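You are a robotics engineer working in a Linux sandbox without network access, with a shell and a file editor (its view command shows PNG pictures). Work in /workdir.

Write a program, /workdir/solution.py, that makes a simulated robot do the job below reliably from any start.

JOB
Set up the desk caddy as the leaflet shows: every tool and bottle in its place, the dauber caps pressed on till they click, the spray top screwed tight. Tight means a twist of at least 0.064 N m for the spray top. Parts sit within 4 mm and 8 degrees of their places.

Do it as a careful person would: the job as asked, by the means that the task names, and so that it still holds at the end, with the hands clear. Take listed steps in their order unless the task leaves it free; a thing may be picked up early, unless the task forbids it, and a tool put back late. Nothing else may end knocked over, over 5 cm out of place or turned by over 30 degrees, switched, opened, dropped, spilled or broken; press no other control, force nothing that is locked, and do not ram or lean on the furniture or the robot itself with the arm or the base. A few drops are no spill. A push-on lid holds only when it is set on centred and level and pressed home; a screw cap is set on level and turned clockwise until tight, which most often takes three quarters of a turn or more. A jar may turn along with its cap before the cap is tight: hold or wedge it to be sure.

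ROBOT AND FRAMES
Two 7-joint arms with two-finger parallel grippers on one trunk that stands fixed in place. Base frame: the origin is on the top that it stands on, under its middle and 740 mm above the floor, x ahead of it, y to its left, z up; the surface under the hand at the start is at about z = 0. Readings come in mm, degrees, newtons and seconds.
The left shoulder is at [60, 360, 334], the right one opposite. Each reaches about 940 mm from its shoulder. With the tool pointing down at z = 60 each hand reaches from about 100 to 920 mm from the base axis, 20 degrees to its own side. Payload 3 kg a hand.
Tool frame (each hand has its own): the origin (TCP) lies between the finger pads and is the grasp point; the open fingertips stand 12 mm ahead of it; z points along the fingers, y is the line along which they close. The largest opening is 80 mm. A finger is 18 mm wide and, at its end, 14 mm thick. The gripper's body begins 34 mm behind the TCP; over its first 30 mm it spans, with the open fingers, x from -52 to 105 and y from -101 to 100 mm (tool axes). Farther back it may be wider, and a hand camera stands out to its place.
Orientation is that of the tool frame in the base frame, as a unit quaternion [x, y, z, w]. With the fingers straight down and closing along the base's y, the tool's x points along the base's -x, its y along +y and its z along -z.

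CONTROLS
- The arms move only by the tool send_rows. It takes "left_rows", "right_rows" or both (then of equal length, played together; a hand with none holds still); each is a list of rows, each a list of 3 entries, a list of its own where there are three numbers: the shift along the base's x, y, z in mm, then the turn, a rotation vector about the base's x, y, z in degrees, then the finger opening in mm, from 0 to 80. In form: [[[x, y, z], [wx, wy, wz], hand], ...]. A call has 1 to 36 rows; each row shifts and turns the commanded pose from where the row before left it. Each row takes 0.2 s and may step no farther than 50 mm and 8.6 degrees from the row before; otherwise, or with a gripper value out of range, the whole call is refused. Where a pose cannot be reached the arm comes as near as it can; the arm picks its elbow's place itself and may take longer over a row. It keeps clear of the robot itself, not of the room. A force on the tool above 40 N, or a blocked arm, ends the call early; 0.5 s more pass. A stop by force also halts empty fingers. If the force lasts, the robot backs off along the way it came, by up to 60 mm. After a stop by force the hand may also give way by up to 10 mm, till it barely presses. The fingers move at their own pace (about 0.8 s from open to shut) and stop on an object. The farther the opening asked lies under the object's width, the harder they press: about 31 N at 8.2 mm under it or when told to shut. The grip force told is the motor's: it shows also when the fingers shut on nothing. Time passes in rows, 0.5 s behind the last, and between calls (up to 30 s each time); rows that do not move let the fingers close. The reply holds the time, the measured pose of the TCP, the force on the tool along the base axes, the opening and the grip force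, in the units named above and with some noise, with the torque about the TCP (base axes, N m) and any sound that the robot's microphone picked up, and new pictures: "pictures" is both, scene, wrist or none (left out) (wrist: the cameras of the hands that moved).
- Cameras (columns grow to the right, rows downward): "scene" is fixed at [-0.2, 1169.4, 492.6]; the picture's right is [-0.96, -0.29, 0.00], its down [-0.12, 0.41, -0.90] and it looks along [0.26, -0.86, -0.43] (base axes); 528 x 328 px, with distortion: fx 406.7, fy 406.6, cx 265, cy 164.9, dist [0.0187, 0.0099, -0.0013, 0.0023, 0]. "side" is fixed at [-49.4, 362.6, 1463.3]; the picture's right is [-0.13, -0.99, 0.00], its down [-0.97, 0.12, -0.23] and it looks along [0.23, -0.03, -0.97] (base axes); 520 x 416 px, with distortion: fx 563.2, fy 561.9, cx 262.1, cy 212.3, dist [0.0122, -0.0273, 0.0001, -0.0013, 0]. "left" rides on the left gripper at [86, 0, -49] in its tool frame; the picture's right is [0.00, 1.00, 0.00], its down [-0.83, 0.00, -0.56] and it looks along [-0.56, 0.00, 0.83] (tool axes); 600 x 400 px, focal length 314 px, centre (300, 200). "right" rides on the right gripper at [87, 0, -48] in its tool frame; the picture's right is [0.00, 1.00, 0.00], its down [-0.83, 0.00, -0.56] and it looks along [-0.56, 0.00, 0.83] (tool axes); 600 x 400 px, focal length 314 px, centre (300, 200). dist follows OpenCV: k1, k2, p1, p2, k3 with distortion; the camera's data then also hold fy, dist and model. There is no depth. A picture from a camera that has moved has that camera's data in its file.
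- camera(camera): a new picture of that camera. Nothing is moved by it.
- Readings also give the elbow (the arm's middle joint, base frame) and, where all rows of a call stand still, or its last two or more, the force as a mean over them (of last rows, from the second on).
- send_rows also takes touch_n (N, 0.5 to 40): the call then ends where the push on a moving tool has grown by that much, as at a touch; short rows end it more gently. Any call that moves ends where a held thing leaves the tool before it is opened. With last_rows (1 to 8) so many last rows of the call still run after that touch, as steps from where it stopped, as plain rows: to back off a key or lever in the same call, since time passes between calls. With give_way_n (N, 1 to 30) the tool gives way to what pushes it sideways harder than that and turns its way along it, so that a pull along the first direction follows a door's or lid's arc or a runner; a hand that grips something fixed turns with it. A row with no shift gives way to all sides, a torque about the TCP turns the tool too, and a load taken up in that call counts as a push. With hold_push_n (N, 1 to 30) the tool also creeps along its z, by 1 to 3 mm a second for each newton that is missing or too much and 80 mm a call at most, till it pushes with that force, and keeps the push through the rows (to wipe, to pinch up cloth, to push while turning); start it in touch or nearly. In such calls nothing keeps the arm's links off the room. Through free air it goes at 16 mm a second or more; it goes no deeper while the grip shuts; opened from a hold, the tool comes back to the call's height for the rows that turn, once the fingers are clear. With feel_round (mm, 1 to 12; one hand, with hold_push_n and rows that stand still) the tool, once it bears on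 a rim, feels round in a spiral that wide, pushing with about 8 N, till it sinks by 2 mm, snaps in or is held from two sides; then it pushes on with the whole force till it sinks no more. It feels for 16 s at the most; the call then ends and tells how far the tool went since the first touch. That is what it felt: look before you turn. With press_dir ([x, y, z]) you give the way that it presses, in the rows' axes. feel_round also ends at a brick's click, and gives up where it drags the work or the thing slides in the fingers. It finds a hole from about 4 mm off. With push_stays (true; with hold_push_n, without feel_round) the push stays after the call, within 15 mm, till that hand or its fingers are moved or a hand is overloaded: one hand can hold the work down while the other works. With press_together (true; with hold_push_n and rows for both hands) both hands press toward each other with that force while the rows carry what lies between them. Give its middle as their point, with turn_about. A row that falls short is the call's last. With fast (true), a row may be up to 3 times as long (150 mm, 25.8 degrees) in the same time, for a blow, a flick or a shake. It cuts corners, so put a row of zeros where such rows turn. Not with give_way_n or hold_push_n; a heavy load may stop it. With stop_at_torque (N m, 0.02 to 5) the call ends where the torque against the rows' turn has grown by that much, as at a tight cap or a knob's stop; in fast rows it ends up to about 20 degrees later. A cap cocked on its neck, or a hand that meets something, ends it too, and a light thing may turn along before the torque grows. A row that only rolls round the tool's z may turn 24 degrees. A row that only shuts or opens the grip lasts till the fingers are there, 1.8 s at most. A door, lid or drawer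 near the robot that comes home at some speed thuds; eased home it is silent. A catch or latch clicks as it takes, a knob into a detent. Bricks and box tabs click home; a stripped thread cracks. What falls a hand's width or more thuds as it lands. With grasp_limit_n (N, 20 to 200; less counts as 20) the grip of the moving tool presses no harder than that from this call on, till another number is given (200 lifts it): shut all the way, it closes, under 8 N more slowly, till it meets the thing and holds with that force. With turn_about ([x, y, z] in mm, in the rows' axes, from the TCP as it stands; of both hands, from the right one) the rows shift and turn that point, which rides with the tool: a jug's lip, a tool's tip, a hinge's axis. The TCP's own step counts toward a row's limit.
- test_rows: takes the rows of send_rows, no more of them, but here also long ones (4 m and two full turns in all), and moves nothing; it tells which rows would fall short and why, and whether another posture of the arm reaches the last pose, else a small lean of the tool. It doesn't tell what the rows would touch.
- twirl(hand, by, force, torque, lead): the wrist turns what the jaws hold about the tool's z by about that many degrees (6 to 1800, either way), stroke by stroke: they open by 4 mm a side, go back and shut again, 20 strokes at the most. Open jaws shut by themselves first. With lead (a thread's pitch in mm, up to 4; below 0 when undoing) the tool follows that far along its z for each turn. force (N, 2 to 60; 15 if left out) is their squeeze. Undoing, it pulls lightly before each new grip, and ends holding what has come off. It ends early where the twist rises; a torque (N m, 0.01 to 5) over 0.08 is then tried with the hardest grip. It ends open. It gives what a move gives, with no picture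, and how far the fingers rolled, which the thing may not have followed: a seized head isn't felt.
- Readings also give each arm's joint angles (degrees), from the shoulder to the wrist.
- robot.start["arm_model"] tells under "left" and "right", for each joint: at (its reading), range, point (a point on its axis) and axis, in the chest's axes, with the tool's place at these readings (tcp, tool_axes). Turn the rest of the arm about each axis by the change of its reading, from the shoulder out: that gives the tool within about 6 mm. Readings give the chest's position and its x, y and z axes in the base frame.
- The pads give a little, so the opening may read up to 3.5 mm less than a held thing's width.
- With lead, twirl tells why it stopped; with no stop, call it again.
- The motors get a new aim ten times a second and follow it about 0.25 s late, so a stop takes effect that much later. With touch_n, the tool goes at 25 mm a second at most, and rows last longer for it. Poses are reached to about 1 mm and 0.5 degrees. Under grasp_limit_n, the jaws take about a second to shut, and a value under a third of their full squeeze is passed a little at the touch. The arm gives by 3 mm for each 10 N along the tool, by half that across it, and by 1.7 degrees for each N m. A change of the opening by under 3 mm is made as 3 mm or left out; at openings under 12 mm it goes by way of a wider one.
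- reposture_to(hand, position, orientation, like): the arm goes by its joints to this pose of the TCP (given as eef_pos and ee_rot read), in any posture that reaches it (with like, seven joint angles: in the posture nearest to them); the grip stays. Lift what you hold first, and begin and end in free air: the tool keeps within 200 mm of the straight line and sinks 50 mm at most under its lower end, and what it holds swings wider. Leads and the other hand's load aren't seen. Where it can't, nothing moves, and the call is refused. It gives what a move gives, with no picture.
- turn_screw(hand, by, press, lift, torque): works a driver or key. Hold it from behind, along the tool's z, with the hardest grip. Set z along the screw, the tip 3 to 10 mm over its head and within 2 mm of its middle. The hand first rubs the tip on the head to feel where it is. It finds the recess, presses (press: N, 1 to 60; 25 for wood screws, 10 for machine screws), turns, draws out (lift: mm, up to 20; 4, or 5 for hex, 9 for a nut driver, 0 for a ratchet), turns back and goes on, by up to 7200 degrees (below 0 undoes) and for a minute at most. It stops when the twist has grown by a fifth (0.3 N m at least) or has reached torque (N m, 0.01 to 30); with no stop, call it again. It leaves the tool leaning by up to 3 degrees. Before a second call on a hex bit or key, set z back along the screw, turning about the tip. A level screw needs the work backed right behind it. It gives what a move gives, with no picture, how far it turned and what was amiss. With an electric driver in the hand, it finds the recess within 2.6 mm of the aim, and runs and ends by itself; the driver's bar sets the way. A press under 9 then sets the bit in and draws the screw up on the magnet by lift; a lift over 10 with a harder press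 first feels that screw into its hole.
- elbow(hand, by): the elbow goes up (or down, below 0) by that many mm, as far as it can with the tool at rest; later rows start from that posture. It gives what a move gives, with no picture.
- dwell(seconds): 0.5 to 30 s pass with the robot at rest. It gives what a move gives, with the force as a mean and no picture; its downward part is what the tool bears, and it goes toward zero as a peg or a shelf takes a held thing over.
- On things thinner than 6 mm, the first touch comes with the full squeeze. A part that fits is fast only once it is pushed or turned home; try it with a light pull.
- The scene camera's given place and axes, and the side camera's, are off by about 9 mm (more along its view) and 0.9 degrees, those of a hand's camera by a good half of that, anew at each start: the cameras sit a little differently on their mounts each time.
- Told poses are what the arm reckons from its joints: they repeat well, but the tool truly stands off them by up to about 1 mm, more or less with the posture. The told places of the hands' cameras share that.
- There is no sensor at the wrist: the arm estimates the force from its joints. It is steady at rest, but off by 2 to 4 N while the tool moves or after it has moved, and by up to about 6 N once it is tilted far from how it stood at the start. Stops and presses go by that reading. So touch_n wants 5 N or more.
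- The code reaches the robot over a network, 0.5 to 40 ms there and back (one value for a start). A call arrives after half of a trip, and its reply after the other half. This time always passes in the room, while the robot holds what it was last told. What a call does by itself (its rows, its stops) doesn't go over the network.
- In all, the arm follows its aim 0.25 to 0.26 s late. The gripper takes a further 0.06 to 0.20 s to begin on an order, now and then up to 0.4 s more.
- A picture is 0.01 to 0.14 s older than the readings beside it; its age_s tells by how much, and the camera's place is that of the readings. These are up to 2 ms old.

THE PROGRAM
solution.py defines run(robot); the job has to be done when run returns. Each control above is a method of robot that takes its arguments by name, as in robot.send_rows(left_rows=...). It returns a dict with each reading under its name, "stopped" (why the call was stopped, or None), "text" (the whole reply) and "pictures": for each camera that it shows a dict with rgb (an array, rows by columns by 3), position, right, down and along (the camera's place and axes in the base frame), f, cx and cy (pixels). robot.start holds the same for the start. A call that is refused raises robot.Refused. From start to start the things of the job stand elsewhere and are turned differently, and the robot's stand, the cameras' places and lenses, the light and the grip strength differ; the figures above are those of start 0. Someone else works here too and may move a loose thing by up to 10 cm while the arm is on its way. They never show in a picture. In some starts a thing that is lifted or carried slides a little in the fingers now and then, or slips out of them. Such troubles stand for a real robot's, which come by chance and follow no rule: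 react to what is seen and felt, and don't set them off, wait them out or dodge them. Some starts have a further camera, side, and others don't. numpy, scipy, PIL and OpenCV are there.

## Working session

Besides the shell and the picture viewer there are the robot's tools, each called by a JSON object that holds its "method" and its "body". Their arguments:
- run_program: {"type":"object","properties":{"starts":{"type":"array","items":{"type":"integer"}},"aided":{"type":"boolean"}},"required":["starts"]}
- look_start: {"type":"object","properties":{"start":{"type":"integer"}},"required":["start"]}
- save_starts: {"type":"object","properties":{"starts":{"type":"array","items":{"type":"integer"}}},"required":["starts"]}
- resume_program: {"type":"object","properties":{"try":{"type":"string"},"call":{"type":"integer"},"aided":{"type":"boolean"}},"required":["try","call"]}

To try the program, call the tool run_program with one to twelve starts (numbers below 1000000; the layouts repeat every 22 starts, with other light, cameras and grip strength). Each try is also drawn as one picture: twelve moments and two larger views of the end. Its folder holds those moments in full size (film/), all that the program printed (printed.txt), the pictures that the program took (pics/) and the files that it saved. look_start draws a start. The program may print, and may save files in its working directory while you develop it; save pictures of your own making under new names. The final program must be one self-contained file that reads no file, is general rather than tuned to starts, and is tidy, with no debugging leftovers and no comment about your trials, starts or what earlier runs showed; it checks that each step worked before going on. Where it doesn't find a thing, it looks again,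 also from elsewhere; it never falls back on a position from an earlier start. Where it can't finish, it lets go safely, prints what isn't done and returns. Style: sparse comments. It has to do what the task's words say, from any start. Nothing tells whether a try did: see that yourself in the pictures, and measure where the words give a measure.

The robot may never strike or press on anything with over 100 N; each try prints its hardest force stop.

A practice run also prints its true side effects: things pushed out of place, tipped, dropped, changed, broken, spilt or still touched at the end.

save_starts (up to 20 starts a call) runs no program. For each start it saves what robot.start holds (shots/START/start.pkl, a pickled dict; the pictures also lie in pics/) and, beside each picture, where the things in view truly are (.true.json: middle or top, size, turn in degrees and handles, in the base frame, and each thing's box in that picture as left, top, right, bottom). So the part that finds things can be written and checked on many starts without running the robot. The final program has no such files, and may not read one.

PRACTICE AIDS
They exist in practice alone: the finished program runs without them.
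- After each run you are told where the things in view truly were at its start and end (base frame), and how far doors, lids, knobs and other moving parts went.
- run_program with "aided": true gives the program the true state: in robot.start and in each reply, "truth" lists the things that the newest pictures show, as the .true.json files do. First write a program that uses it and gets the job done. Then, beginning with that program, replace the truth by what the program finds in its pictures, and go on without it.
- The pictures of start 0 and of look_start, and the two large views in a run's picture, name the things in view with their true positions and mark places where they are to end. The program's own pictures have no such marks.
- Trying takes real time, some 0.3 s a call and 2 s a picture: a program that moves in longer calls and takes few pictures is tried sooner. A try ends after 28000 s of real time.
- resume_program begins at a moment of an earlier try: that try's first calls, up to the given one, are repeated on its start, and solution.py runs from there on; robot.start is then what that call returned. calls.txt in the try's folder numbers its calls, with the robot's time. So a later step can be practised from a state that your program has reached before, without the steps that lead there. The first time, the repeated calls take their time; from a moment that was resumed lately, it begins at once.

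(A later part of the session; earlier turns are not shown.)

```bash
cd /workdir && wc -l src/*.py && cat src/50_arm.py src/60_plan.py
```

```text
   207 src/10_kin.py
   266 src/20_shapes.py
   313 src/30_vision.py
   197 src/40_world.py
   258 src/50_arm.py
   507 src/60_plan.py
    54 src/70_pilot.py
   249 src/75_lookout.py
   402 src/80_job.py
  2453 total
# ---------------------------------------------------------------- arms

# Boxes in the tool's frame; a finger's y counts outward from its pad.
FINGER = np.array([((-9, 0, -4), (9, 14.5, 12)), ((-10, 0, -12), (10, 18, -4)), ((-10, 0, -20), (10, 22, -12)),
                   ((-11, 2, -34), (11, 27, -20))], float)
PALM = np.array([((-21, -102, -50), (21, 102, -34)), ((-26, -102, -75), (26, 102, -50)),
                 ((-32, -102, -105), (32, 102, -75)), ((-52, -18, -86), (-20, 18, -42)),
                 ((82, -16, -54), (99, 16, -46)), ((72, -16, -64), (106, 16, -54)), ((72, -16, -88), (111, 16, -64)),
                 ((20, -8, -100), (75, 8, -60))], float)
FINGER_OUTLINE = np.array([(side * x, y, z) for side in (-1, 1) for x, y, z in (
    (9, 0, 12), (9, 14, 12), (9, 0, -6), (11, 20, -6), (12, 4, -30), (15, 60, -34))], float)
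ROUND = unit(np.array([way for way in product((-1.0, 0, 1), repeat=3) if any(way)]))
EYE = Pose((86, 0, -49), ry(-34.2))

Station = namedtuple("Station", "cost tool posture strain")
Grip = namedtuple("Grip", "pose width opening cost play", defaults=[4.5])


class Setback(Exception):
    """A step that didn't go as planned."""


class Impasse(Setback):
    """A step that won't go better if it is tried again."""


class NoWay(Setback):
    """A move that wasn't begun."""


class Bump(Setback):
    """The hand or its load met something at this place."""

    def __init__(self, arm):
        super().__init__(f"the {arm.name} hand met something")
        self.place = arm.pose.p


class Dropped(Setback):
    def __init__(self, arm):
        super().__init__(f"it slipped out of the {arm.name} hand")
        self.arm = arm


def finger_boxes(opening):
    one = FINGER + (0, opening / 2, 0)
    return np.vstack([one, np.sort(one * (1, -1, 1), axis=1)])


def within(boxes, points, margin):
    points = points[..., None, :]
    return ((points > boxes[:, 0] - margin) & (points < boxes[:, 1] + margin)).all(-1).any(-1)


def box_cloud(boxes, step):
    clouds = []
    for low, high in boxes:
        axes = [np.linspace(a, b, int(np.ceil((b - a) / step)) + 1) for a, b in zip(low, high)]
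        grid = np.stack(np.meshgrid(*axes), -1).reshape(-1, 3)
        clouds.append(grid[((grid == low) | (grid == high)).any(1)])
    cloud = np.vstack(clouds)
    return cloud[~within(boxes, cloud, -0.5)].astype(np.float32)


@cache
def finger_cloud(opening):
    return box_cloud(finger_boxes(opening), 9)


PALM_CLOUD = box_cloud(PALM, 14)


def grip_at(shape, pose, width, cost):
    """A grip whose opening also lets the fingers rise past a round thing's head."""
    body = shape.parts[0]
    head = 0 if shape.order else 2 * body.half[body.z > pose.p[2]].max(initial=0)
    return Grip(pose, width, min(80, 2 * round(max(width + 10, head + 5, 16) / 2)), cost)


def backed(tool, by):
    return tool.shifted(-by * tool.R[:, 2])


class Arm:
    def __init__(self, name, robot, readings):
        self.name, self.robot, self.readings = name, robot, readings
        self.chain = Chain(robot.start["arm_model"][name], np.array(robot.start["chest position"]))
        self.camera, self.opening = Camera(), 80.0
        self.held = self.hold = self.taken = self.slid = None
        self.heard, self.trail, self.balks = "", [], 0
        self.side = np.sign(self.chain.shoulder[1])
        self.berth, self.far_berth = (self.station_towards(bearing * self.side) for bearing in (70, 150))

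    def station_towards(self, bearing):
        tool = Pose(self.chain.shoulder * (1, 1, 0) + rz(bearing) @ (420, 0, 380), tool_axes(bearing))
        return Station(0.0, tool, self.chain.postures(tool.p[None], tool.R[None])[0][0, 0], 0.0)

    def reading(self, name):
        return np.array(self.readings[f"{self.name}_{name}"], float)

    @property
    def pose(self):
        return Pose(self.reading("eef_pos"), Rotation.from_quat(self.reading("ee_rot")).as_matrix())

    @property
    def posture(self):
        return self.reading("joint angles")

    @property
    def width(self):
        return float(self.reading("width"))

    def at(self, station):
        return norm(self.pose.p - station.tool.p) < 30

    @property
    def parked(self):
        return self.at(self.berth) or self.at(self.far_berth)

    def load(self):
        """Points over what it holds, and over where that may have slid to, in the tool's frame."""
        holds = (self.hold, self.slid or self.hold) if self.held else ()
        return np.vstack([np.zeros((0, 3)), *(hold(self.held.shape.points[::25]) for hold in holds)])

    def cloud(self, opening=None):
        """Points over the hand and its load, with the fingers as they are and at this opening."""
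        widths = {round(self.width), round(self.width if opening is None else opening)}
        return np.vstack([PALM_CLOUD, *map(finger_cloud, widths), self.load()]).astype(np.float32)

    def screens(self):
        """The corners of each box that the hand is made of."""
        boxes = np.vstack([PALM, finger_boxes(self.width)])
        return [self.pose(list(product(*box.T))) for box in boxes]

    def link_screens(self):
        """Points round each ball of the arm's links."""
        balls = self.chain.balls(self.posture[None])[0]
        return [ball + 0.85 * radius * ROUND for ball, radius in zip(balls, LINK_BALLS[:, 4])]

    def sees(self, point):
        x, y, z = (self.pose @ EYE).inv()(point)
        return abs(x) < 0.55 * z and abs(y) < 0.85 * z

    def call(self, control, **arguments):
        reply = getattr(self.robot, control)(**arguments)
        self.readings.update(reply)
        self.heard += str(reply.get("heard", ""))
        if self.held:
            self.held.pose = self.pose @ self.hold
        return reply

    def rows(self, start, pose, mm, degrees=8.0):
        n = steps_between(start, pose, mm, degrees)
        return [[((pose.p - start.p) / n).tolist(), (rotvec(pose.R @ start.R.T) / n).tolist(), self.opening]] * n

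    def still(self, count):
        return [[[0, 0, 0], [0, 0, 0], self.opening]] * count

    def send(self, rows, pictures=None, **options):
        for first in range(0, len(rows), 36):
            wanted = {"pictures": pictures} if pictures and first + 36 >= len(rows) else {}
            reply = self.call("send_rows", **{f"{self.name}_rows": rows[first:first + 36]}, **wanted, **options)
            if reply["stopped"]:
                break
        self.mind_load(reply)
        return reply

    def mind_load(self, reply):
        if self.held and "left the tool" in (reply["stopped"] or ""):
            raise Dropped(self)

    def can_glide(self, *path):
        rows = [row for a, b in zip([self.pose, *path], path) for row in self.rows(a, b, 900, 90)]
        return "fall short" not in self.robot.test_rows(**{f"{self.name}_rows": rows})["text"]

    def glide(self, *path, mm=40.0, opening=None, look=False):
        """Moves through free air, with a new opening after the first leg; gives the camera's view there if asked."""
        rows = []
        for a, b in zip([self.pose, *path], path):
            rows += self.rows(a, b, mm)
            self.trail.append((a, None))
            self.opening = self.opening if opening is None else opening
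        reply = self.send(rows + self.still(2 * look), "wrist" if look else None)
        if reply["stopped"]:
            raise Bump(self)
        if path and norm(self.pose.p - path[-1].p) > 8:
            self.send(self.rows(path[-1], self.pose.raised(5), mm))
            raise Bump(self)
        return self.view(reply) if look else None

    def retrace(self):
        """Goes back along its trail."""
        for by_rows, stops in groupby(self.trail[::-1], lambda stop: stop[1] is None):
            if by_rows:
                self.glide(*(tool for tool, _ in stops))
            elif not all(self.swing(*stop, 3) for stop in stops):
                return

    def look(self):
        return self.glide(look=True)

    def view(self, reply):
        fingers = [self.pose((FINGER_OUTLINE + (0, self.width / 2, 0)) * (1, side, 1)) for side in (-1, 1)]
        view = View(reply["pictures"][self.name], self.camera, fingers)
        view.tool = self.pose
        return view

    def feel(self, *legs, force=8.0):
        """Goes to each (pose, mm a row) till it touches something; tells whether it did."""
        starts = [self.pose, *(pose for pose, _ in legs)]
        rows = [row for start, (pose, mm) in zip(starts, legs) for row in self.rows(start, pose, mm, 2)]
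        return bool(self.send(rows + self.still(1), touch_n=force)["stopped"])

    def push(self, rows, force, **options):
        return self.send(rows, hold_push_n=force, press_dir=[0, 0, -1], **options)

    def set_fingers(self, opening):
        self.opening = float(np.clip(opening, 0, 80))
        self.send(self.still(1))

    def grasp(self, thing, hold, grip):
        """Shuts the fingers on a thing that should be at this pose in the tool's frame."""
        self.set_fingers(0)
        if abs(self.width + 0.5 - grip.width) > grip.play:
            raise Setback(f"the {self.name} hand shut to {self.width:.0f} mm, not {grip.width:.0f}")
        level = rz(heading(self.pose.R[:, 1]) - 90)
        self.held, self.hold, self.taken = thing, hold, (hold, Pose(R=self.pose.R.T @ level))
        self.heard, self.slid, self.balks, thing.host = "", None, 0, None

    def grip(self):
        return grip_at(self.held.shape, self.hold.inv(), self.width + 0.5, 0.0)

    def ease(self):
        """Takes the push off the tool."""
        for _ in range(3):
            force = self.reading("contact_force")[2]
            if force > 5:
                self.send([[[0, 0, 0.22 * (force - 2)], [0, 0, 0], self.opening]] * 2)

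    def let_go(self, opening):
        self.held = None
        self.set_fingers(opening)

    def swing(self, tool, posture, halvings=0):
        """Goes by the joints, in shorter pieces if the robot won't do it in one; tells whether it got there."""
        start = self.pose, self.posture
        try:
            reply = self.call("reposture_to", hand=self.name, position=tool.p.tolist(), like=posture.tolist(),
                              orientation=Rotation.from_matrix(tool.R).as_quat().tolist())
        except self.robot.Refused:
            middle = (self.posture + posture) / 2
            stops = (Pose(*(v[0] for v in self.chain.tool(middle[None]))), middle), (tool, posture)
            return halvings > 0 and all(self.swing(*stop, halvings - 1) for stop in stops)
        self.trail.append(start)
        self.mind_load(reply)
        if reply["stopped"]:
            raise Bump(self)
        return True
# ---------------------------------------------------------------- planning

Route = namedtuple("Route", "cost station rise swings sink")
Pick = namedtuple("Pick", "cost arm grip stations")

TOOLS = (*CUP_HOLES, "ruler", "creaser")
# heights at which a thing may be gripped, the best first, and headings of the hand
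HOLDS = {
    **{name: ((55, 63, 48), (0,)) for name in DAUBERS},
    "spritz bottle": ((51, 57, 80, 75, 42), (0,)), "mister": ((66, 76, 54), (0,)), "scrubber": ((46, 39), (0,)),
    "dome brush": ((38,), (0,)), "cap": ((14, 9.5), (0,)), "spray top": ((13.5, 8), (0,)),
    "cup": ((62, 52), (*range(-60, 61, 20), *range(120, 241, 20))), "divider": ((68, 56), (0,)),
    "glue pen": ((88, 94, 102, 108, 60, 45, 37), (0,)), "detail brush": ((88, 94, 102, 60, 45, 37), (0,)),
    "mop brush": ((88, 94, 104, 116, 70, 50, 37), (0,)), "ruler": ((80, 60, 120, 134, 42, 24), (90, 270, 0, 180)),
    "creaser": ((80, 60, 100, 106, 42, 24), (90, 270, 0, 180)),
}
# how far from upright a thing rights itself when it is let go
RIGHTING = {"spray top": 28, "cap": 28}
REST_COST, LAY_COST, PASS_COST, PINCH_COST = 12.0, 34.0, 9.0, 15.0
MEETING_GAP, HOVER, FAR_COST = 120, 24, 2.0
BARE = Relief(np.zeros(GRID_SIZE, np.float32))


def make_grip(shape, pose, cost):
    """The grip with the tool at this pose in the thing's frame, or None if the hand doesn't fit round it there."""
    points = pose.inv()(shape.points[::3])
    x, y, z = abs(points[:, 0]), abs(points[:, 1]), points[:, 2]
    pads = (x < 9) & (z > -6) & (z < 12)
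    if not pads.any() or within(PALM, points[z < -30], 3).any():
        return None
    width = 2 * y[pads].max()
    touched = shape.points[::3][pads & (2 * y > width - 1.2)]
    if np.ptp(touched[:, 2]) < 4 or (2 * y[(x < 11) & (z < 0)] > width + 2).any():
        return None
    return grip_at(shape, pose, width, cost)


@cache
def grips_of(kind):
    shape, (heights, spins) = SHAPES[kind], HOLDS[kind]
    shifts = [(0, 0, 0), (0, 4, 1), (0, 8, 3)]
    if shape.height < 40:
        shifts += [(aside, back, price + 4) for _, back, price in shifts for aside in (-5, 5)]
    grips = []
    for (rank, height), spin, lean in product(enumerate(heights), spins, np.arange(-90, 91, 7.5)):
        for aside, back, price in shifts + [(0, 11, 8)] * int(abs(lean) == 90):
            pose = Pose(UP * height, tool_axes(spin, lean)).nudged((aside, 0, -back, 0, 0, 0))
            price += rank / 3 + abs(lean) / (60 if kind in TOOLS else 18) + 1.5 * bool(lean % 15) + (spin % 90 > 0)
            grips.append(make_grip(shape, pose, price))
    return sorted(filter(None, grips), key=lambda grip: grip.cost)


def spins_of(thing):
    """The turns about its own axis that leave a thing as it was."""
    return rz(np.arange(0, 360, 15.0 if thing.shape.order == 0 else 180.0 if thing.kind == "divider" else 360.0))


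def levelled(thing, pose):
    """The same pose, with a round thing spun so that its x lies level."""
    if thing.shape.order or pose.tilt() < 20:
        return pose
    return Pose(pose.p, rz(heading(pose.R[:, 2]) + 90) @ rx(pose.tilt()))


def hover_over(thing, pose, grip):
    """How far the hand has to rise from a grip for its fingertips to be above the thing."""
    return float(np.clip(pose(thing.shape.corners)[:, 2].max() + 20 - pose(grip.pose.p)[2], 20, 60))


def alike(p, R, tool):
    return (norm(p - tool.p) < 20) & ((R * tool.R).sum((-1, -2)) > 2.86)


def ball_gaps(a, b, mine, theirs):
    gaps = norm(a[:, mine, None] - b[:, None, theirs]) - BALL_RADII[mine, None] - BALL_RADII[theirs]
    return gaps.min((1, 2))


def hands_fit(one, other):
    """Whether two hands can have these grips at once, and come and go."""
    if one.pose.R[:, 2] @ other.pose.R[:, 2] < -0.75 or norm(backed(one.pose, 220).p - backed(other.pose, 220).p) < 328:
        return False
    for a, b in ((one, other), (other, one)):
        cloud = (a.pose.inv() @ b.pose)(np.vstack([PALM_CLOUD, finger_cloud(b.opening)])[::2])
        if within(np.vstack([PALM, finger_boxes(a.opening)]), cloud, 14).any():
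            return False
    return True


class Planner:
< truncated lines 360-535 >
...np.isfinite(s)]

    def clear_swings(self, arm, a, b, cloud, relief, level):
        """Which of the straight ways by the joints, from the postures a to b, keep clear and keep the load so level."""
        a, b = np.broadcast_arrays(np.atleast_2d(a), np.atleast_2d(b))
        k, up = np.arange(len(a)), arm.pose.R[2]
        for share in np.arange(1, 23) * 14 % 23 / 23:
            if len(k):
                q = a[k] + share * (b - a)[k]
                p, R = arm.chain.tool(q)
                points = cloud @ R.transpose(0, 2, 1) + p[:, None]
                clear = (points[..., 2] - relief.height(points, 24) > 40).all(1) & (R[:, 2] @ up > level)
                k = k[clear & np.isfinite(self.strain(arm, q, relief, self.other(arm).posture))]
        return np.isin(np.arange(len(a)), k)

    def perches(self, arm, pose, posture, cloud, relief):
        """Ways by rows from this pose to several heights, straight up or else aside and leaning, with their last posture."""
        outward = unit((pose.p - arm.chain.shoulder) * (1, 1, 0))
        heights = np.unique(np.maximum(pose.p[2], (170, 240, 300, 360, 420)))
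        asides = [out * outward for out in (0, 70, 150, -90)] + [rz(way) @ outward * 200 for way in (45, -45, 0)]
        bends = [(0, 0), (50, 0), *product((0, 40), (20, -20, 40, -40))]
        lift, lean, end = map(np.array, zip(*((*bend, pose.at_height(z).p + aside)
                                              for bend, z, aside in product(bends, heights, asides))))
        q, k, knee = np.tile(posture, (len(end), 1)), np.arange(len(end)), pose.p + lift[:, None] * UP
        for share in (0, 0.1, 0.2, 0.35, 0.5, 0.75, 1):
            p, R = (knee + share * (end - knee))[k], turn(np.cross(outward, UP), share * lean[k]) @ pose.R
            q[k], ok = arm.chain.solve(q[k], p, R, 4)
            points = cloud @ R.transpose(0, 2, 1) + p[:, None]
            ok &= (points[..., 2] > relief.height(points, 8) + 8).all(1) | (norm((p - pose.p)[:, :2]) + abs(share * lean[k]) < 1)
            ok &= np.isfinite(self.strain(arm, q[k], relief, self.other(arm).posture))
            k = k[ok | (norm(end - pose.p) + lift < 1)[k]]
        first = {end[i, 2]: i for i in k[::-1]}
        return [([Pose(knee[i], pose.R), Pose(end[i], turn(np.cross(outward, UP), lean[i]) @ pose.R)], q[i])
                for _, i in sorted(first.items())]

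    def swings(self, arm, a, b, cloud, relief, level, straight):
        """Postures by way of which the arm gets from one to another, or None."""
        def clear(one, other):
            return self.clear_swings(arm, one, other, cloud, relief, level)

        if straight:
            return [b] if clear(a, b)[0] else None
        u = DICE.random((2, 160, 1))
        vias = a + (1.2 * u[0] - 0.1) * (b - a)
        raised = vias * (1, 0, 0, 0, 0, 0, 1) + (0, -20, 0, 135, 0, 65, 0) + np.outer(vias[:, 2], (0.7, 0, 0, 0, 0, 0, 0))
        vias += np.sqrt(u[1]) * (raised - vias) + DICE.normal(0, 10, vias.shape)
        vias = vias[arm.chain.slack(vias) > 8]
        first, last = vias[clear(a, vias)], vias[clear(vias, b)]
        ways = [[via, b] for via in first[clear(first, b)]]
        if not ways and len(first) and len(last):
            first, last = DICE.choice(first, 200), DICE.choice(last, 200)
            ways = [[one, other, b] for one, other, ok in zip(first, last, clear(first, last)) if ok]
        return min(ways, key=lambda way: norm(np.diff([a, *way], axis=0)).sum(), default=None)

    def high_route(self, arm, rises, station, hover, cloud, relief, roundabout):
        """A way by the joints, above everything, which ends in the station's own posture."""
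        pairs = product(rises, self.perches(arm, station.tool.raised(hover), station.posture, cloud, relief))
        pairs = sorted(pairs, key=lambda pair: sum(abs(path[-1].p[2] - 250) for path, _ in pair))
        for straight in (True, False)[roundabout:]:
            for (rise, a), (sink, b) in pairs if straight else pairs[::-max(1, len(pairs) // 3)]:
                upright = min(pose.R[2] @ arm.pose.R[2] for pose in (rise[-1], sink[-1]))
                way = self.swings(arm, a, b, cloud, relief, min(0.6, upright - 0.3) if arm.held else -2, straight)
                if way:
                    stops = [stop for leg in pairwise([a, *way]) for stop in arm.chain.hops(*leg)]
                    cost = station.cost + (10 if arm.held else 4) + len(stops)
                    return Route(cost, station, rise, stops, [*sink[::-1], station.tool.raised(hover)])
        return None

    def routes(self, arm, stations, hover, opening, roundabout, swinging):
        relief, cloud, now = self.world.relief(arm.held), arm.cloud(opening)[::2], arm.pose.R
        near = sorted(stations, key=lambda s: s.cost + norm(rotvec(s.tool.R @ now.T)) / 120)[:5 if swinging else 30]
        routes, rises = self.low_routes(arm, near, hover, cloud, relief), None
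        for station in stations[:3 * swinging]:
            if station.cost + 5 < min((route.cost for route in routes), default=np.inf) or roundabout:
                rises = rises or self.perches(arm, arm.pose, arm.posture, cloud, relief)
                routes += filter(None, [self.high_route(arm, rises, station, hover, cloud, relief, roundabout)])
        return sorted(routes, key=lambda route: route.cost)


class Errand:
    """The ways of bringing one thing to its seat: straight, from hand to hand, or with a rest on the desk.

    Without a seat, the thing only goes to a free spot."""

    def __init__(self, planner, thing, seat=None, relief=None):
        self.planner, self.thing, self.seat = planner, thing, seat
        self.relief = relief or planner.world.relief(thing)
        self.grips = grips_of(thing.kind)
        self.known = {}

    def recall(self, key, work):
            self.known[key] = work()

    def seatings(self, arm, grip):
        askew = grip.pose.R[2, 2] > -0.98 or norm(grip.pose.p[:2]) > 3
        if not self.seat or (self.thing.kind == "spray top" and askew):
            return []
        return self.recall((arm.name, grip), lambda: self.planner.stations_for(
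            arm, self.thing, self.seat, grip, self.relief, SEATS[self.thing.name].depth + HOVER))

    def seating_cost(self, arm, grip):
        stations = self.seatings(arm, grip)
        return stations[0].cost if stations else np.inf

    def takers(self, arm, relayed=False):
        """The grips that this arm can take the thing over with, to seat it or to hand it back, with their cost."""
        def priced():
            if relayed:
                grips = [grip for grip in self.grips if grip.cost < 3.6 and abs(grip.pose.R[2, 2]) < 0.1]
                costs = [self.passing_cost(arm, grip, False) for grip in grips]
            else:
                grips = [grip for grip in self.grips if grip.cost < 5.5]
                costs = [self.seating_cost(arm, grip) for grip in grips]
            pairs = [(grip.cost + cost, grip) for grip, cost in zip(grips, costs) if np.isfinite(cost)]
            return sorted(pairs, key=lambda pair: pair[0])[:60]

        return self.recall((arm.name, relayed), priced)

    def passes(self, arm, grip, relays=True):
        """Grips for the other hand to take the thing over with, the best first."""
        for relayed in (False, True)[:1 + relays] if self.seat and self.thing.kind in TOOLS else ():
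            for (cost, taker), spin in product(self.takers(self.planner.other(arm), relayed), spins_of(self.thing)[::3]):
                turned = taker._replace(pose=Pose(R=spin) @ taker.pose)
                if hands_fit(grip, turned):
                    yield cost + PASS_COST, turned

    def passing_cost(self, arm, grip, relays=True):
        return next(self.passes(arm, grip, relays), (np.inf,))[0]

    def rest_poses(self):
        """Poses over the origin in which the thing may be put down, with their cost and the pose that it ends in."""
        shape, slant = self.thing.shape, RIGHTING.get(self.thing.kind, 0)
        poses = [(REST_COST if tilt == 0 else LAY_COST, shape.resting(tilt), shape.resting(tilt)) for tilt in shape.rests]
        poses += [(REST_COST + tilt / 10, shape.resting(tilt), shape.resting(0)) for tilt in (slant / 2, slant) if slant]
        poses += [(cost + 3, pose.raised(15), end) for cost, pose, end in poses if self.thing.kind in TOOLS]
        return [] if self.thing.kind == "divider" else sorted(poses, key=lambda pose: pose[0])

    def rest_choices(self, grip):
        choices = []
        for cost, pose, end in self.rest_poses():
            R = pose.R @ spins_of(self.thing)
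            p, R = pose.p + R @ grip.pose.p, R @ grip.pose.R
            room = self.planner.room(p, R, grip.opening, BARE) + np.where(abs(R[:, 2, 1]) > 0.3, np.inf, 0)
            if np.isfinite(room).any():
                choices.append((cost + room.min(), pose, end))
        return sorted(choices, key=lambda choice: choice[0])

    def resting_cost(self, grip):
        return min((choice[0] for choice in self.rest_choices(grip)), default=np.inf)

    def freedom(self):
        """How far each cell of the desk is from the nearest other thing."""
        return cv2.distanceTransform((self.relief.widened[0] == 0).astype(np.uint8), cv2.DIST_L2, 3) * CELL

    def free_spots(self):
        """Places on the desk with room around them, the best first."""
        spots = np.mgrid[160:560:20, -600:800:20, 0:1].reshape(3, -1).T.astype(float)
        room = self.freedom()[cells(spots)] - self.thing.shape.reach
        way = norm(spots - self.thing.centre * (1, 1, 0)) + norm(spots - self.planner.world["caddy"].pose.p)
        cost = np.where(room > 20, np.maximum(0, 110 - room) / 10 + way / 300, np.inf)
        while np.isfinite(cost).any():
            spot = spots[cost.argmin()]
            yield spot
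            cost[norm(spots - spot) < 70] = np.inf

    def rest(self, arm, grip):
        """Stations for putting the thing down so that it can go on from there, with its pose then, or None."""
        options = []
        for (_, pose, end), spot in product(self.rest_choices(grip)[:2], islice(self.free_spots(), 10)):
            for yaw in (0,) if pose.tilt() < 1 and not self.thing.shape.order else range(0, 360, 45):
                at = flat_pose(*spot, yaw)
                stations = self.planner.stations_for(arm, self.thing, at @ pose, grip, self.relief, 40, True)
                if stations:
                    options.append((stations[0].cost + len(options) / 6, stations, at @ pose, at @ end))
            if len(options) > 30:
                break
        best = np.inf, None
        for cost, stations, pose, end in sorted(options, key=lambda option: option[0])[:12]:
            if cost + 2 < best[0]:
                cost += min(self.pick(end, end.tilt() > 20).cost, 200) if self.seat else 0
                best = min(best, (cost, (stations, pose)), key=lambda option: option[0])
        return best[1]

    def pick_stations(self, arm, pose, grip):
        return self.planner.stations_for(arm, self.thing, pose, grip, self.relief, hover_over(self.thing, pose, grip), True)

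    def pick(self, supposed=None, relays=True):
        """The arm, the grip and the stations with which the best whole way begins, from its pose or a supposed one."""
        pose = levelled(self.thing, supposed or self.thing.pose)
        best, options = Pick(np.inf, None, None, []), []
        for grip, arm in product(self.grips, self.planner.arms if supposed else self.planner.free_arms()):
            cost = grip.cost + 0.7 * arm.parked
            stations = self.pick_stations(arm, pose, grip) if cost < best.cost - 1 else None
            if stations:
                options.append(Pick(cost + stations[0].cost, arm, grip, stations))
                onward = self.seating_cost(arm, grip) if self.seat else self.resting_cost(grip) - REST_COST
                best = min(best, options[-1]._replace(cost=options[-1].cost + onward), key=lambda pick: pick.cost)
        for option in sorted(options, key=lambda pick: pick.cost)[:60] if relays and self.seat else ():
            if option.cost + PASS_COST + 3 < best.cost:
                onward = min(self.resting_cost(option.grip), self.passing_cost(option.arm, option.grip))
                best = min(best, option._replace(cost=option.cost + onward), key=lambda pick: pick.cost)
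        return best

    def reaching_cost(self, enough=np.inf):
        """The cost of the best grip on the thing where it is, or of the first that is good enough."""
        pose, best = levelled(self.thing, self.thing.pose), np.inf
        for grip, arm in product(self.grips, self.planner.arms):
            if best >= enough and grip.cost < best:
                best = min([best, *(grip.cost + station.cost for station in self.pick_stations(arm, pose, grip)[:1])])
        return best

    def pinch(self):
        """A loose grip from any side, enough to lift a small thing out of a corner."""
        thing, u, best = self.thing, DICE.uniform(-1, 1, (4000, 4)), Pick(np.inf, None, None, [])
        R, points = tool_axes(180 * u[:, 0], 60 * u[:, 1]), thing.pose(thing.shape.points[::8])
        p = thing.centre + 5 * u[:, 2:3] * R[:, :, 0] + (5 * u[:, 3:] - 6) * R[:, :, 2]
        x, y, z = np.moveaxis((points - p[:, None]) @ R, -1, 0)
        p += R[:, :, 1] * (y.max(1) + y.min(1))[:, None] / 2
        missed = np.ptp(y, axis=1) - np.ptp(y * ((abs(x) < 8) & (z < 9)), axis=1)
        for arm in self.planner.free_arms() if thing.shape.height < 40 else ():
            cost = np.where(missed < 8, PINCH_COST + missed, np.inf)
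            stations = list(self.planner.stations(arm, p, R, 46, self.relief, 30, cost).values())
            if stations and stations[0].cost < best.cost:
                best = Pick(stations[0].cost, arm, Grip(thing.pose.inv() @ stations[0].tool, 25, 46, 0.0, 14), stations)
        return best

    def shove(self):
        """An arm, its stations and the shift that push the thing to where a hand gets at it, or None."""
        thing, free, options = self.thing, self.freedom(), []
        points = thing.pose(thing.shape.points[::10])
        for way, length in product(rz(np.arange(0, 360, 15.0))[:, :, 0], (40, 80, 120)):
            swept = points + way * np.linspace(8, length + 15, 12)[:, None, None]
            if (swept[..., 2] > self.relief.height(swept) - 1.5).all():
                rolls = norm(np.cross(way, thing.pose.R[:, 2])) * (thing.pose.tilt() > 20 and not thing.shape.order)
                options.append((4 * rolls + length / 40 - min(free[cells(swept[-1])].min(), 60) / 15, length * way))
        for (_, shift), arm in product(sorted(options, key=lambda option: option[0]), self.planner.free_arms()):
            stations = self.planner.push_points(arm, thing, shift)
            if stations and self.pick(thing.pose.shifted(shift - 7 * unit(shift))).arm:
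                return arm, stations, shift
        return None
```

```bash
cd /workdir && cat src/70_pilot.py src/75_lookout.py
```

```text
# ---------------------------------------------------------------- getting about

class Pilot:
    def __init__(self, planner):
        self.planner = planner

    def change_berth(self, arm, berth):
        if not arm.swing(berth.tool, berth.posture) and not arm.at(berth):
            arc = [arm.station_towards(bearing * arm.side).tool for bearing in range(70, 151, 20)]
            arc = arc[1:] if berth is arm.far_berth else arc[-2::-1]
            if arm.can_glide(*arc):
                arm.glide(*arc)

    def park(self, arm, far=False):
        if not arm.parked:
            self.travel(arm, [arm.berth], alone=False)
        berth = arm.far_berth if far else arm.berth
        if abs(arm.posture - berth.posture).max() > 15:
            self.change_berth(arm, berth)

    def make_way(self, arm, stations):
        """Parks the other arm, and this one first if that is needed for it."""
        other = self.planner.other(arm)
        balls = arm.chain.balls(np.array([arm.posture, *(station.posture for station in stations[:2])]))
        near, far = (self.planner.crowding(arm, balls, berth.posture) for berth in (other.berth, other.far_berth))
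        for order in ([], [arm]):
            with suppress(NoWay):
                for first in order:
                    self.park(first)
                return self.park(other, far=(near > far + FAR_COST).any())

    def travel(self, arm, stations, hover=0.0, opening=None, alone=True):
        """Takes the hand to hover over the best of these stations that it finds a way to, and gives that station."""
        if alone and stations:
            self.make_way(arm, stations)
        if arm.at(arm.far_berth):
            self.change_berth(arm, arm.berth)
        swinging = True
        for attempt in range(7):
            routes = self.planner.routes(arm, stations, hover, opening, attempt > 0, swinging)[:6]
            route = next((route for route in routes
                          if arm.can_glide(*route.rise, *([] if route.swings else [route.station.tool]))), None)
            if route:
                arm.glide(*route.rise, opening=opening)
                if not route.swings:
                    return route.station
                if all(arm.swing(*stop, 3) for stop in route.swings) and arm.can_glide(*route.sink, route.station.tool):
                    arm.glide(*route.sink, opening=opening)
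                    return route.station
            failed = [route.station] if route else stations[:3 * swinging]
            self.planner.barred += [(arm, station.tool) for station in failed]
            stations = [s for s in stations if not any(alike(s.tool.p, s.tool.R, bad.tool) for bad in failed)] or stations
            swinging = not swinging
        raise NoWay(f"the {arm.name} hand finds no way there")
# ---------------------------------------------------------------- looking

CERTAIN, SURE, LIKELY = 0.45, 0.38, 0.15
SURVEY = [(440, y) for y in (665, 475, 285, 95)] + [(200, y) for y in (95, 285, 475, 665)]


def around(point, by):
    return np.maximum(point[:2] - by, DESK[0]), np.minimum(point[:2] + by, DESK[1])


class Lookout:
    def __init__(self, pilot):
        self.pilot, self.planner = pilot, pilot.planner
        self.world, self.arms = self.planner.world, self.planner.arms

    def backdrop(self, arm):
        """The robot's own parts, where this arm's camera might take them for something else."""
        screens = arm.link_screens()[:17] + self.planner.other(arm).link_screens()
        return screens + [part.corners.reshape(-1, 3) for part in SHAPES["mast"].parts]

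    def survey(self, scatter=0):
        """Pictures of the whole desk from above, by one arm after the other."""
        views = []
        for arm in self.arms:
            for x, y in SURVEY + DICE.uniform(-scatter, scatter, (len(SURVEY), 2)):
                for yaw in (0, -35, 35, -70):
                    R = tool_axes(yaw * arm.side, 34)
                    tool = Pose((x, y * arm.side, 420) - R @ EYE.p, R)
                    q, ok = (v[0] for v in arm.chain.postures(tool.p[None], R[None]))
                    ok &= arm.chain.slack(q) > 4
                    if ok.any() and arm.swing(tool, q[ok.argmax()]):
                        views.append(arm.look().without(*self.backdrop(arm), edge=1))
                        break
            arm.swing(arm.berth.tool, arm.berth.posture)
        return views

    def look_at(self, point, distances, taken=(), arms=None, alone=True):
        """A new view of a point, by the free hand that has it easiest."""
        options = []
        for arm in arms or self.planner.free_arms():
            stations = self.planner.viewpoints(arm, point, distances, taken, alone)
            if stations:
                options.append((stations[0].cost + 2 * arm.parked, arm, stations))
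        if not options:
            raise NoWay("there is nowhere to look from")
        _, arm, stations = min(options, key=lambda option: option[0])
        self.pilot.travel(arm, stations, opening=80, alone=alone)
        return arm.look()

    def calibrate(self, views, *slacks):
        caddy, cameras = self.world["caddy"], [arm.camera for arm in self.arms]
        for slack in slacks:
            caddy.pose, _ = fit(caddy.shape, caddy.pose, views, (10, 10, 0, 0, 0, 5), slack=slack, cameras=cameras)
            for camera in cameras:
                place_by_fingers([view for view in views if view.camera is camera][:8])

    def take_stock(self):
        """Finds the caddy, learns on it how the cameras sit, and finds all the rest."""
        world, caddy = self.world, self.world["caddy"]
        for arm in self.arms:
            arm.glide(arm.pose.at_height(380))
        for arm in self.arms:
            arm.swing(arm.berth.tool, arm.berth.posture)
        for scatter in (0, 50):
            views = self.survey(scatter)
            if self.find_caddy(views):
                break
        else:
            raise Setback("the caddy is nowhere to be seen")
        world.map_clutter(views)
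        self.find_leaflet(views)
        for arm in self.arms[::-1]:
            close = []
            for _ in range(2):
                with suppress(NoWay):
                    close.append(self.look_at(caddy.pose(UP * 30), (240, 460), close, [arm]))
            views += close
            self.calibrate(views, 3, 1.5)
        self.find_all(views)

    def find_caddy(self, views):
        world, caddy = self.world, self.world["caddy"]
        caddy.pose, sure = world.find(caddy, views)
        if sure > LIKELY:
            self.calibrate(views, 10, 6)
            either_way = [world.settle(caddy, caddy.pose @ flat_pose(0, 0, 0, yaw), views, BARE, 14)[0] for yaw in (0, 180)]
            caddy.pose, sure = max((world.settle(caddy, pose, views, BARE) for pose in either_way), key=lambda found: found[1])
            self.calibrate(views, 6, 3, 2)
        return sure > 0.25

    def find_leaflet(self, views):
        leaflet, y = self.world["leaflet"], self.world["caddy"].pose.p[1]
        pose, sure = self.world.find(leaflet, views, ((400, y - 300), (800, y + 300)))
        if sure > 0.2:
            leaflet.pose, self.world.wall = pose, pose(leaflet.shape.corners)[:, 0].max()

    def find_all(self, views):
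        world = self.world
        for name in (*STANDS, "cup", *WELLS, *CAPS, "spray top"):
            thing = world[name]
            if thing.pose is None:
                pose, sure = world.find(thing, views, shape=LOADED.get(name))
                thing.pose = pose if sure > SURE else None
                for rider, place in STANDS.get(name, {}).items() if thing.pose else ():
                    pose, sure = world.settle(world[rider], thing.pose @ place, views, world.relief(clutter=False), 2)
                    if sure > LIKELY:
                        world[rider].pose, world[rider].host = pose, thing
        world.map_clutter(views)
        for thing in world.things.values():
            if thing.pose is not None:
                world.explain_clutter(thing)

    def sight(self, thing, views, enough=CERTAIN):
        """Tells whether the views show the thing about where it should be, and notes exactly where."""
        relief = self.world.relief(thing, clutter=False)
        pose, sure = self.world.settle(thing, thing.pose, views, relief)
        if not sure:
            # With no clear edge in sight, the colours have to tell.
            like, seen = self.world.likeness(thing, thing.pose, views, relief)
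            pose, sure = thing.pose, 0.6 * like * (seen > 0.1)
        if sure > enough:
            self.world.move(thing, pose)
            thing.doubted = False
            if thing.kind == "cup" and thing.seated and abs(twist(pose.R @ self.world.seat(thing).R.T)) > 6:
                thing.host = None
        return sure > enough

    def audit(self, view):
        """Notes what the view should show and doesn't."""
        world = self.world
        for thing in world.things.values():
            loose = thing.host is None and thing.pose is not None and all(arm.held is not thing for arm in self.arms)
            if loose and thing.name != "leaflet" and norm(thing.centre - view.pose.p) < 450:
                like, seen = world.likeness(thing, thing.pose, [view], world.relief(thing, clutter=False))
                thing.doubted |= bool(seen > 0.2 and like < LIKELY)

    def spot(self, thing, views, area):
        """Looks for a thing in the views: where it was, on its stand, or standing or lying anywhere in the area."""
        world = self.world
        if thing.pose is not None:
            if self.sight(thing, views):
                return True
            stand = thing.host if thing.host and thing.host.name in STANDS else None
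            if stand and self.spot(stand, views, area) and self.sight(thing, views, LIKELY):
                return True
        best, sure = None, SURE
        for floor, tilt in product((0, 30, 20, 14, FLOOR) if thing.name in SEATS else (0,), thing.shape.rests):
            shape = LOADED.get(thing.name) if thing.pose is None else None
            pose, surer = world.find(thing, views, area, [thing.shape.resting(tilt, floor)], shape)
            if surer > sure:
                best, sure = pose, surer + 0.03
        if thing.pose is not None and self.sight(thing, views, LIKELY if best is None else sure - 0.1):
            return True
        if best is not None:
            world.place(thing, best)
        return best is not None

    def seek(self, thing):
        """Looks for a thing from several sides where it was last or should be, then all over the desk."""
        world = self.world
        for name, load in STANDS.items():
            if thing.name in load and thing.pose is None and thing.last_place is None:
                if world[name].pose is None:
                    self.seek(world[name])
                thing.pose, thing.host = world[name].pose @ load[thing.name], world[name]
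        views, near = [], thing.last_place if thing.pose is None else thing.centre
        for reach in (150, 200, 300) if near is not None else ():
            with suppress(NoWay):
                views.append(self.look_at(near * (1, 1, 0), (120 + reach, 300 + reach), views))
            if len(views) > 1 and self.spot(thing, views, around(near, reach + thing.shape.reach)):
                for other in world.things.values():
                    if other.doubted:
                        self.sight(other, views)
                return
        for arm in self.arms:
            self.pilot.park(arm)
        if not self.spot(thing, self.survey(50), DESK):
            world.lose(thing, near)
            raise Impasse(f"the {thing.name} is nowhere to be seen")

    def check_hold(self, arm, views):
        """Measures how the thing sits in the fingers. The hand's own camera can only suspect that it has slid."""
        thing, (hold, level), own = arm.held, arm.taken, views[0].camera is arm.camera
        frame, relief = arm.pose @ level, self.world.relief(thing, *self.world.riders(thing), clutter=False)
        if own and thing.kind in TOOLS:
            return

        def fitted(pose, sigma):
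            pose, support = fit(thing.shape, pose, views, sigma, frame, relief.hides, 2.0 if own else 3.0)
            return pose, support * self.world.likeness(thing, pose, views, relief)[0]

        pose, sure = fitted(arm.pose @ hold, (0.4, 0.2, 0.6, 0.3, 0.4, 0.3) if own else (2, 1.5, 2, 0.7, 1.5, 0.7))
        slid, _ = polish(thing.shape, pose, views, (10, 0.5, 10, 0.5, 8, 0.5), frame, rounds=7, count=200)
        slid, surer = fitted(slid, (3, 0.2 if own else 1.5, 3, 0.3, 3, 0.3))
        far = norm(slid(thing.shape.corners) - pose(thing.shape.corners)).max() > 4
        arm.slid = arm.pose.inv() @ slid if far and surer > sure + (0.12 if own else 0.04) else None
        if arm.slid and (not own or arm.balks > 1):
            pose, sure, arm.taken, arm.slid = slid, surer, (arm.slid, level), None
        if sure < 0.1 and arm.width < 2:
            raise Dropped(arm)
        arm.hold, thing.pose = arm.pose.inv() @ pose, pose

    def caddy_in(self, views, held):
        """The caddy's pose as these views have it, with their cameras' errors."""
        caddy = self.world["caddy"]
        hidden = self.world.relief(held, caddy, clutter=False).hides
        views = [view.without(held.pose(held.shape.points[::5])) for view in views]
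        return fit(caddy.shape, caddy.pose, views, (2, 2, 1, 0.3, 0.3, 1), hidden=hidden, slack=2.0)[0]

    def witness(self, arm):
        """Views by the other hand of what this one holds over its seat, brought in line with each other."""
        views, other = [], self.planner.other(arm)
        other.trail.clear()
        for _ in range(3):
            with suppress(NoWay):
                if len(views) < 2:
                    view = self.look_at(arm.held.pose.p, (220, 520), views, [other], alone=False)
                    views.append(view.without(*arm.screens(), edge=3))
        other.retrace()
        for view in views[1:]:
            view.told = self.caddy_in(views[:1], arm.held) @ self.caddy_in([view], arm.held).inv() @ view.told
        return views

    def sight_seat(self, thing, views):
        """Where the held thing belongs, as these views show it, or None if they don't."""
        world, caddy = self.world, self.world["caddy"]
        host, views = world[SEATS[thing.name].host], [view.without(thing.pose(thing.shape.points[::5])) for view in views]
        if not self.sight(caddy, views, LIKELY):
            return None
        pose = self.caddy_in(views, thing)
        if host is not caddy:
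            relief, sigma = world.relief(thing, host, clutter=False), (1, 1, 0.1, 0.05, 0.05, 3 * host.shape.order)
            pose = fit(host.shape, pose @ caddy.pose.inv() @ host.pose, views, sigma, hidden=relief.hides, slack=2)[0]
            like, seen = world.likeness(host, pose, views, relief)
            if seen > 0.05 and like < LIKELY:
                return None
        seat = pose @ SEATS[thing.name].place
        return flat_pose(*seat.p, twist(seat.R))

    def inspect(self):
        """Looks the caddy over, and doubts what doesn't show in its seat."""
        world, views = self.world, []
        for _ in range(3):
            with suppress(NoWay):
                views.append(self.look_at(world["caddy"].pose(UP * 40), (280, 420), views))
        for thing in world.things.values():
            if thing.seated:
                like, seen = world.likeness(thing, thing.pose, views, world.relief(thing, clutter=False))
                thing.doubted = bool(seen > 0.1 and like < 2 * LIKELY)
```

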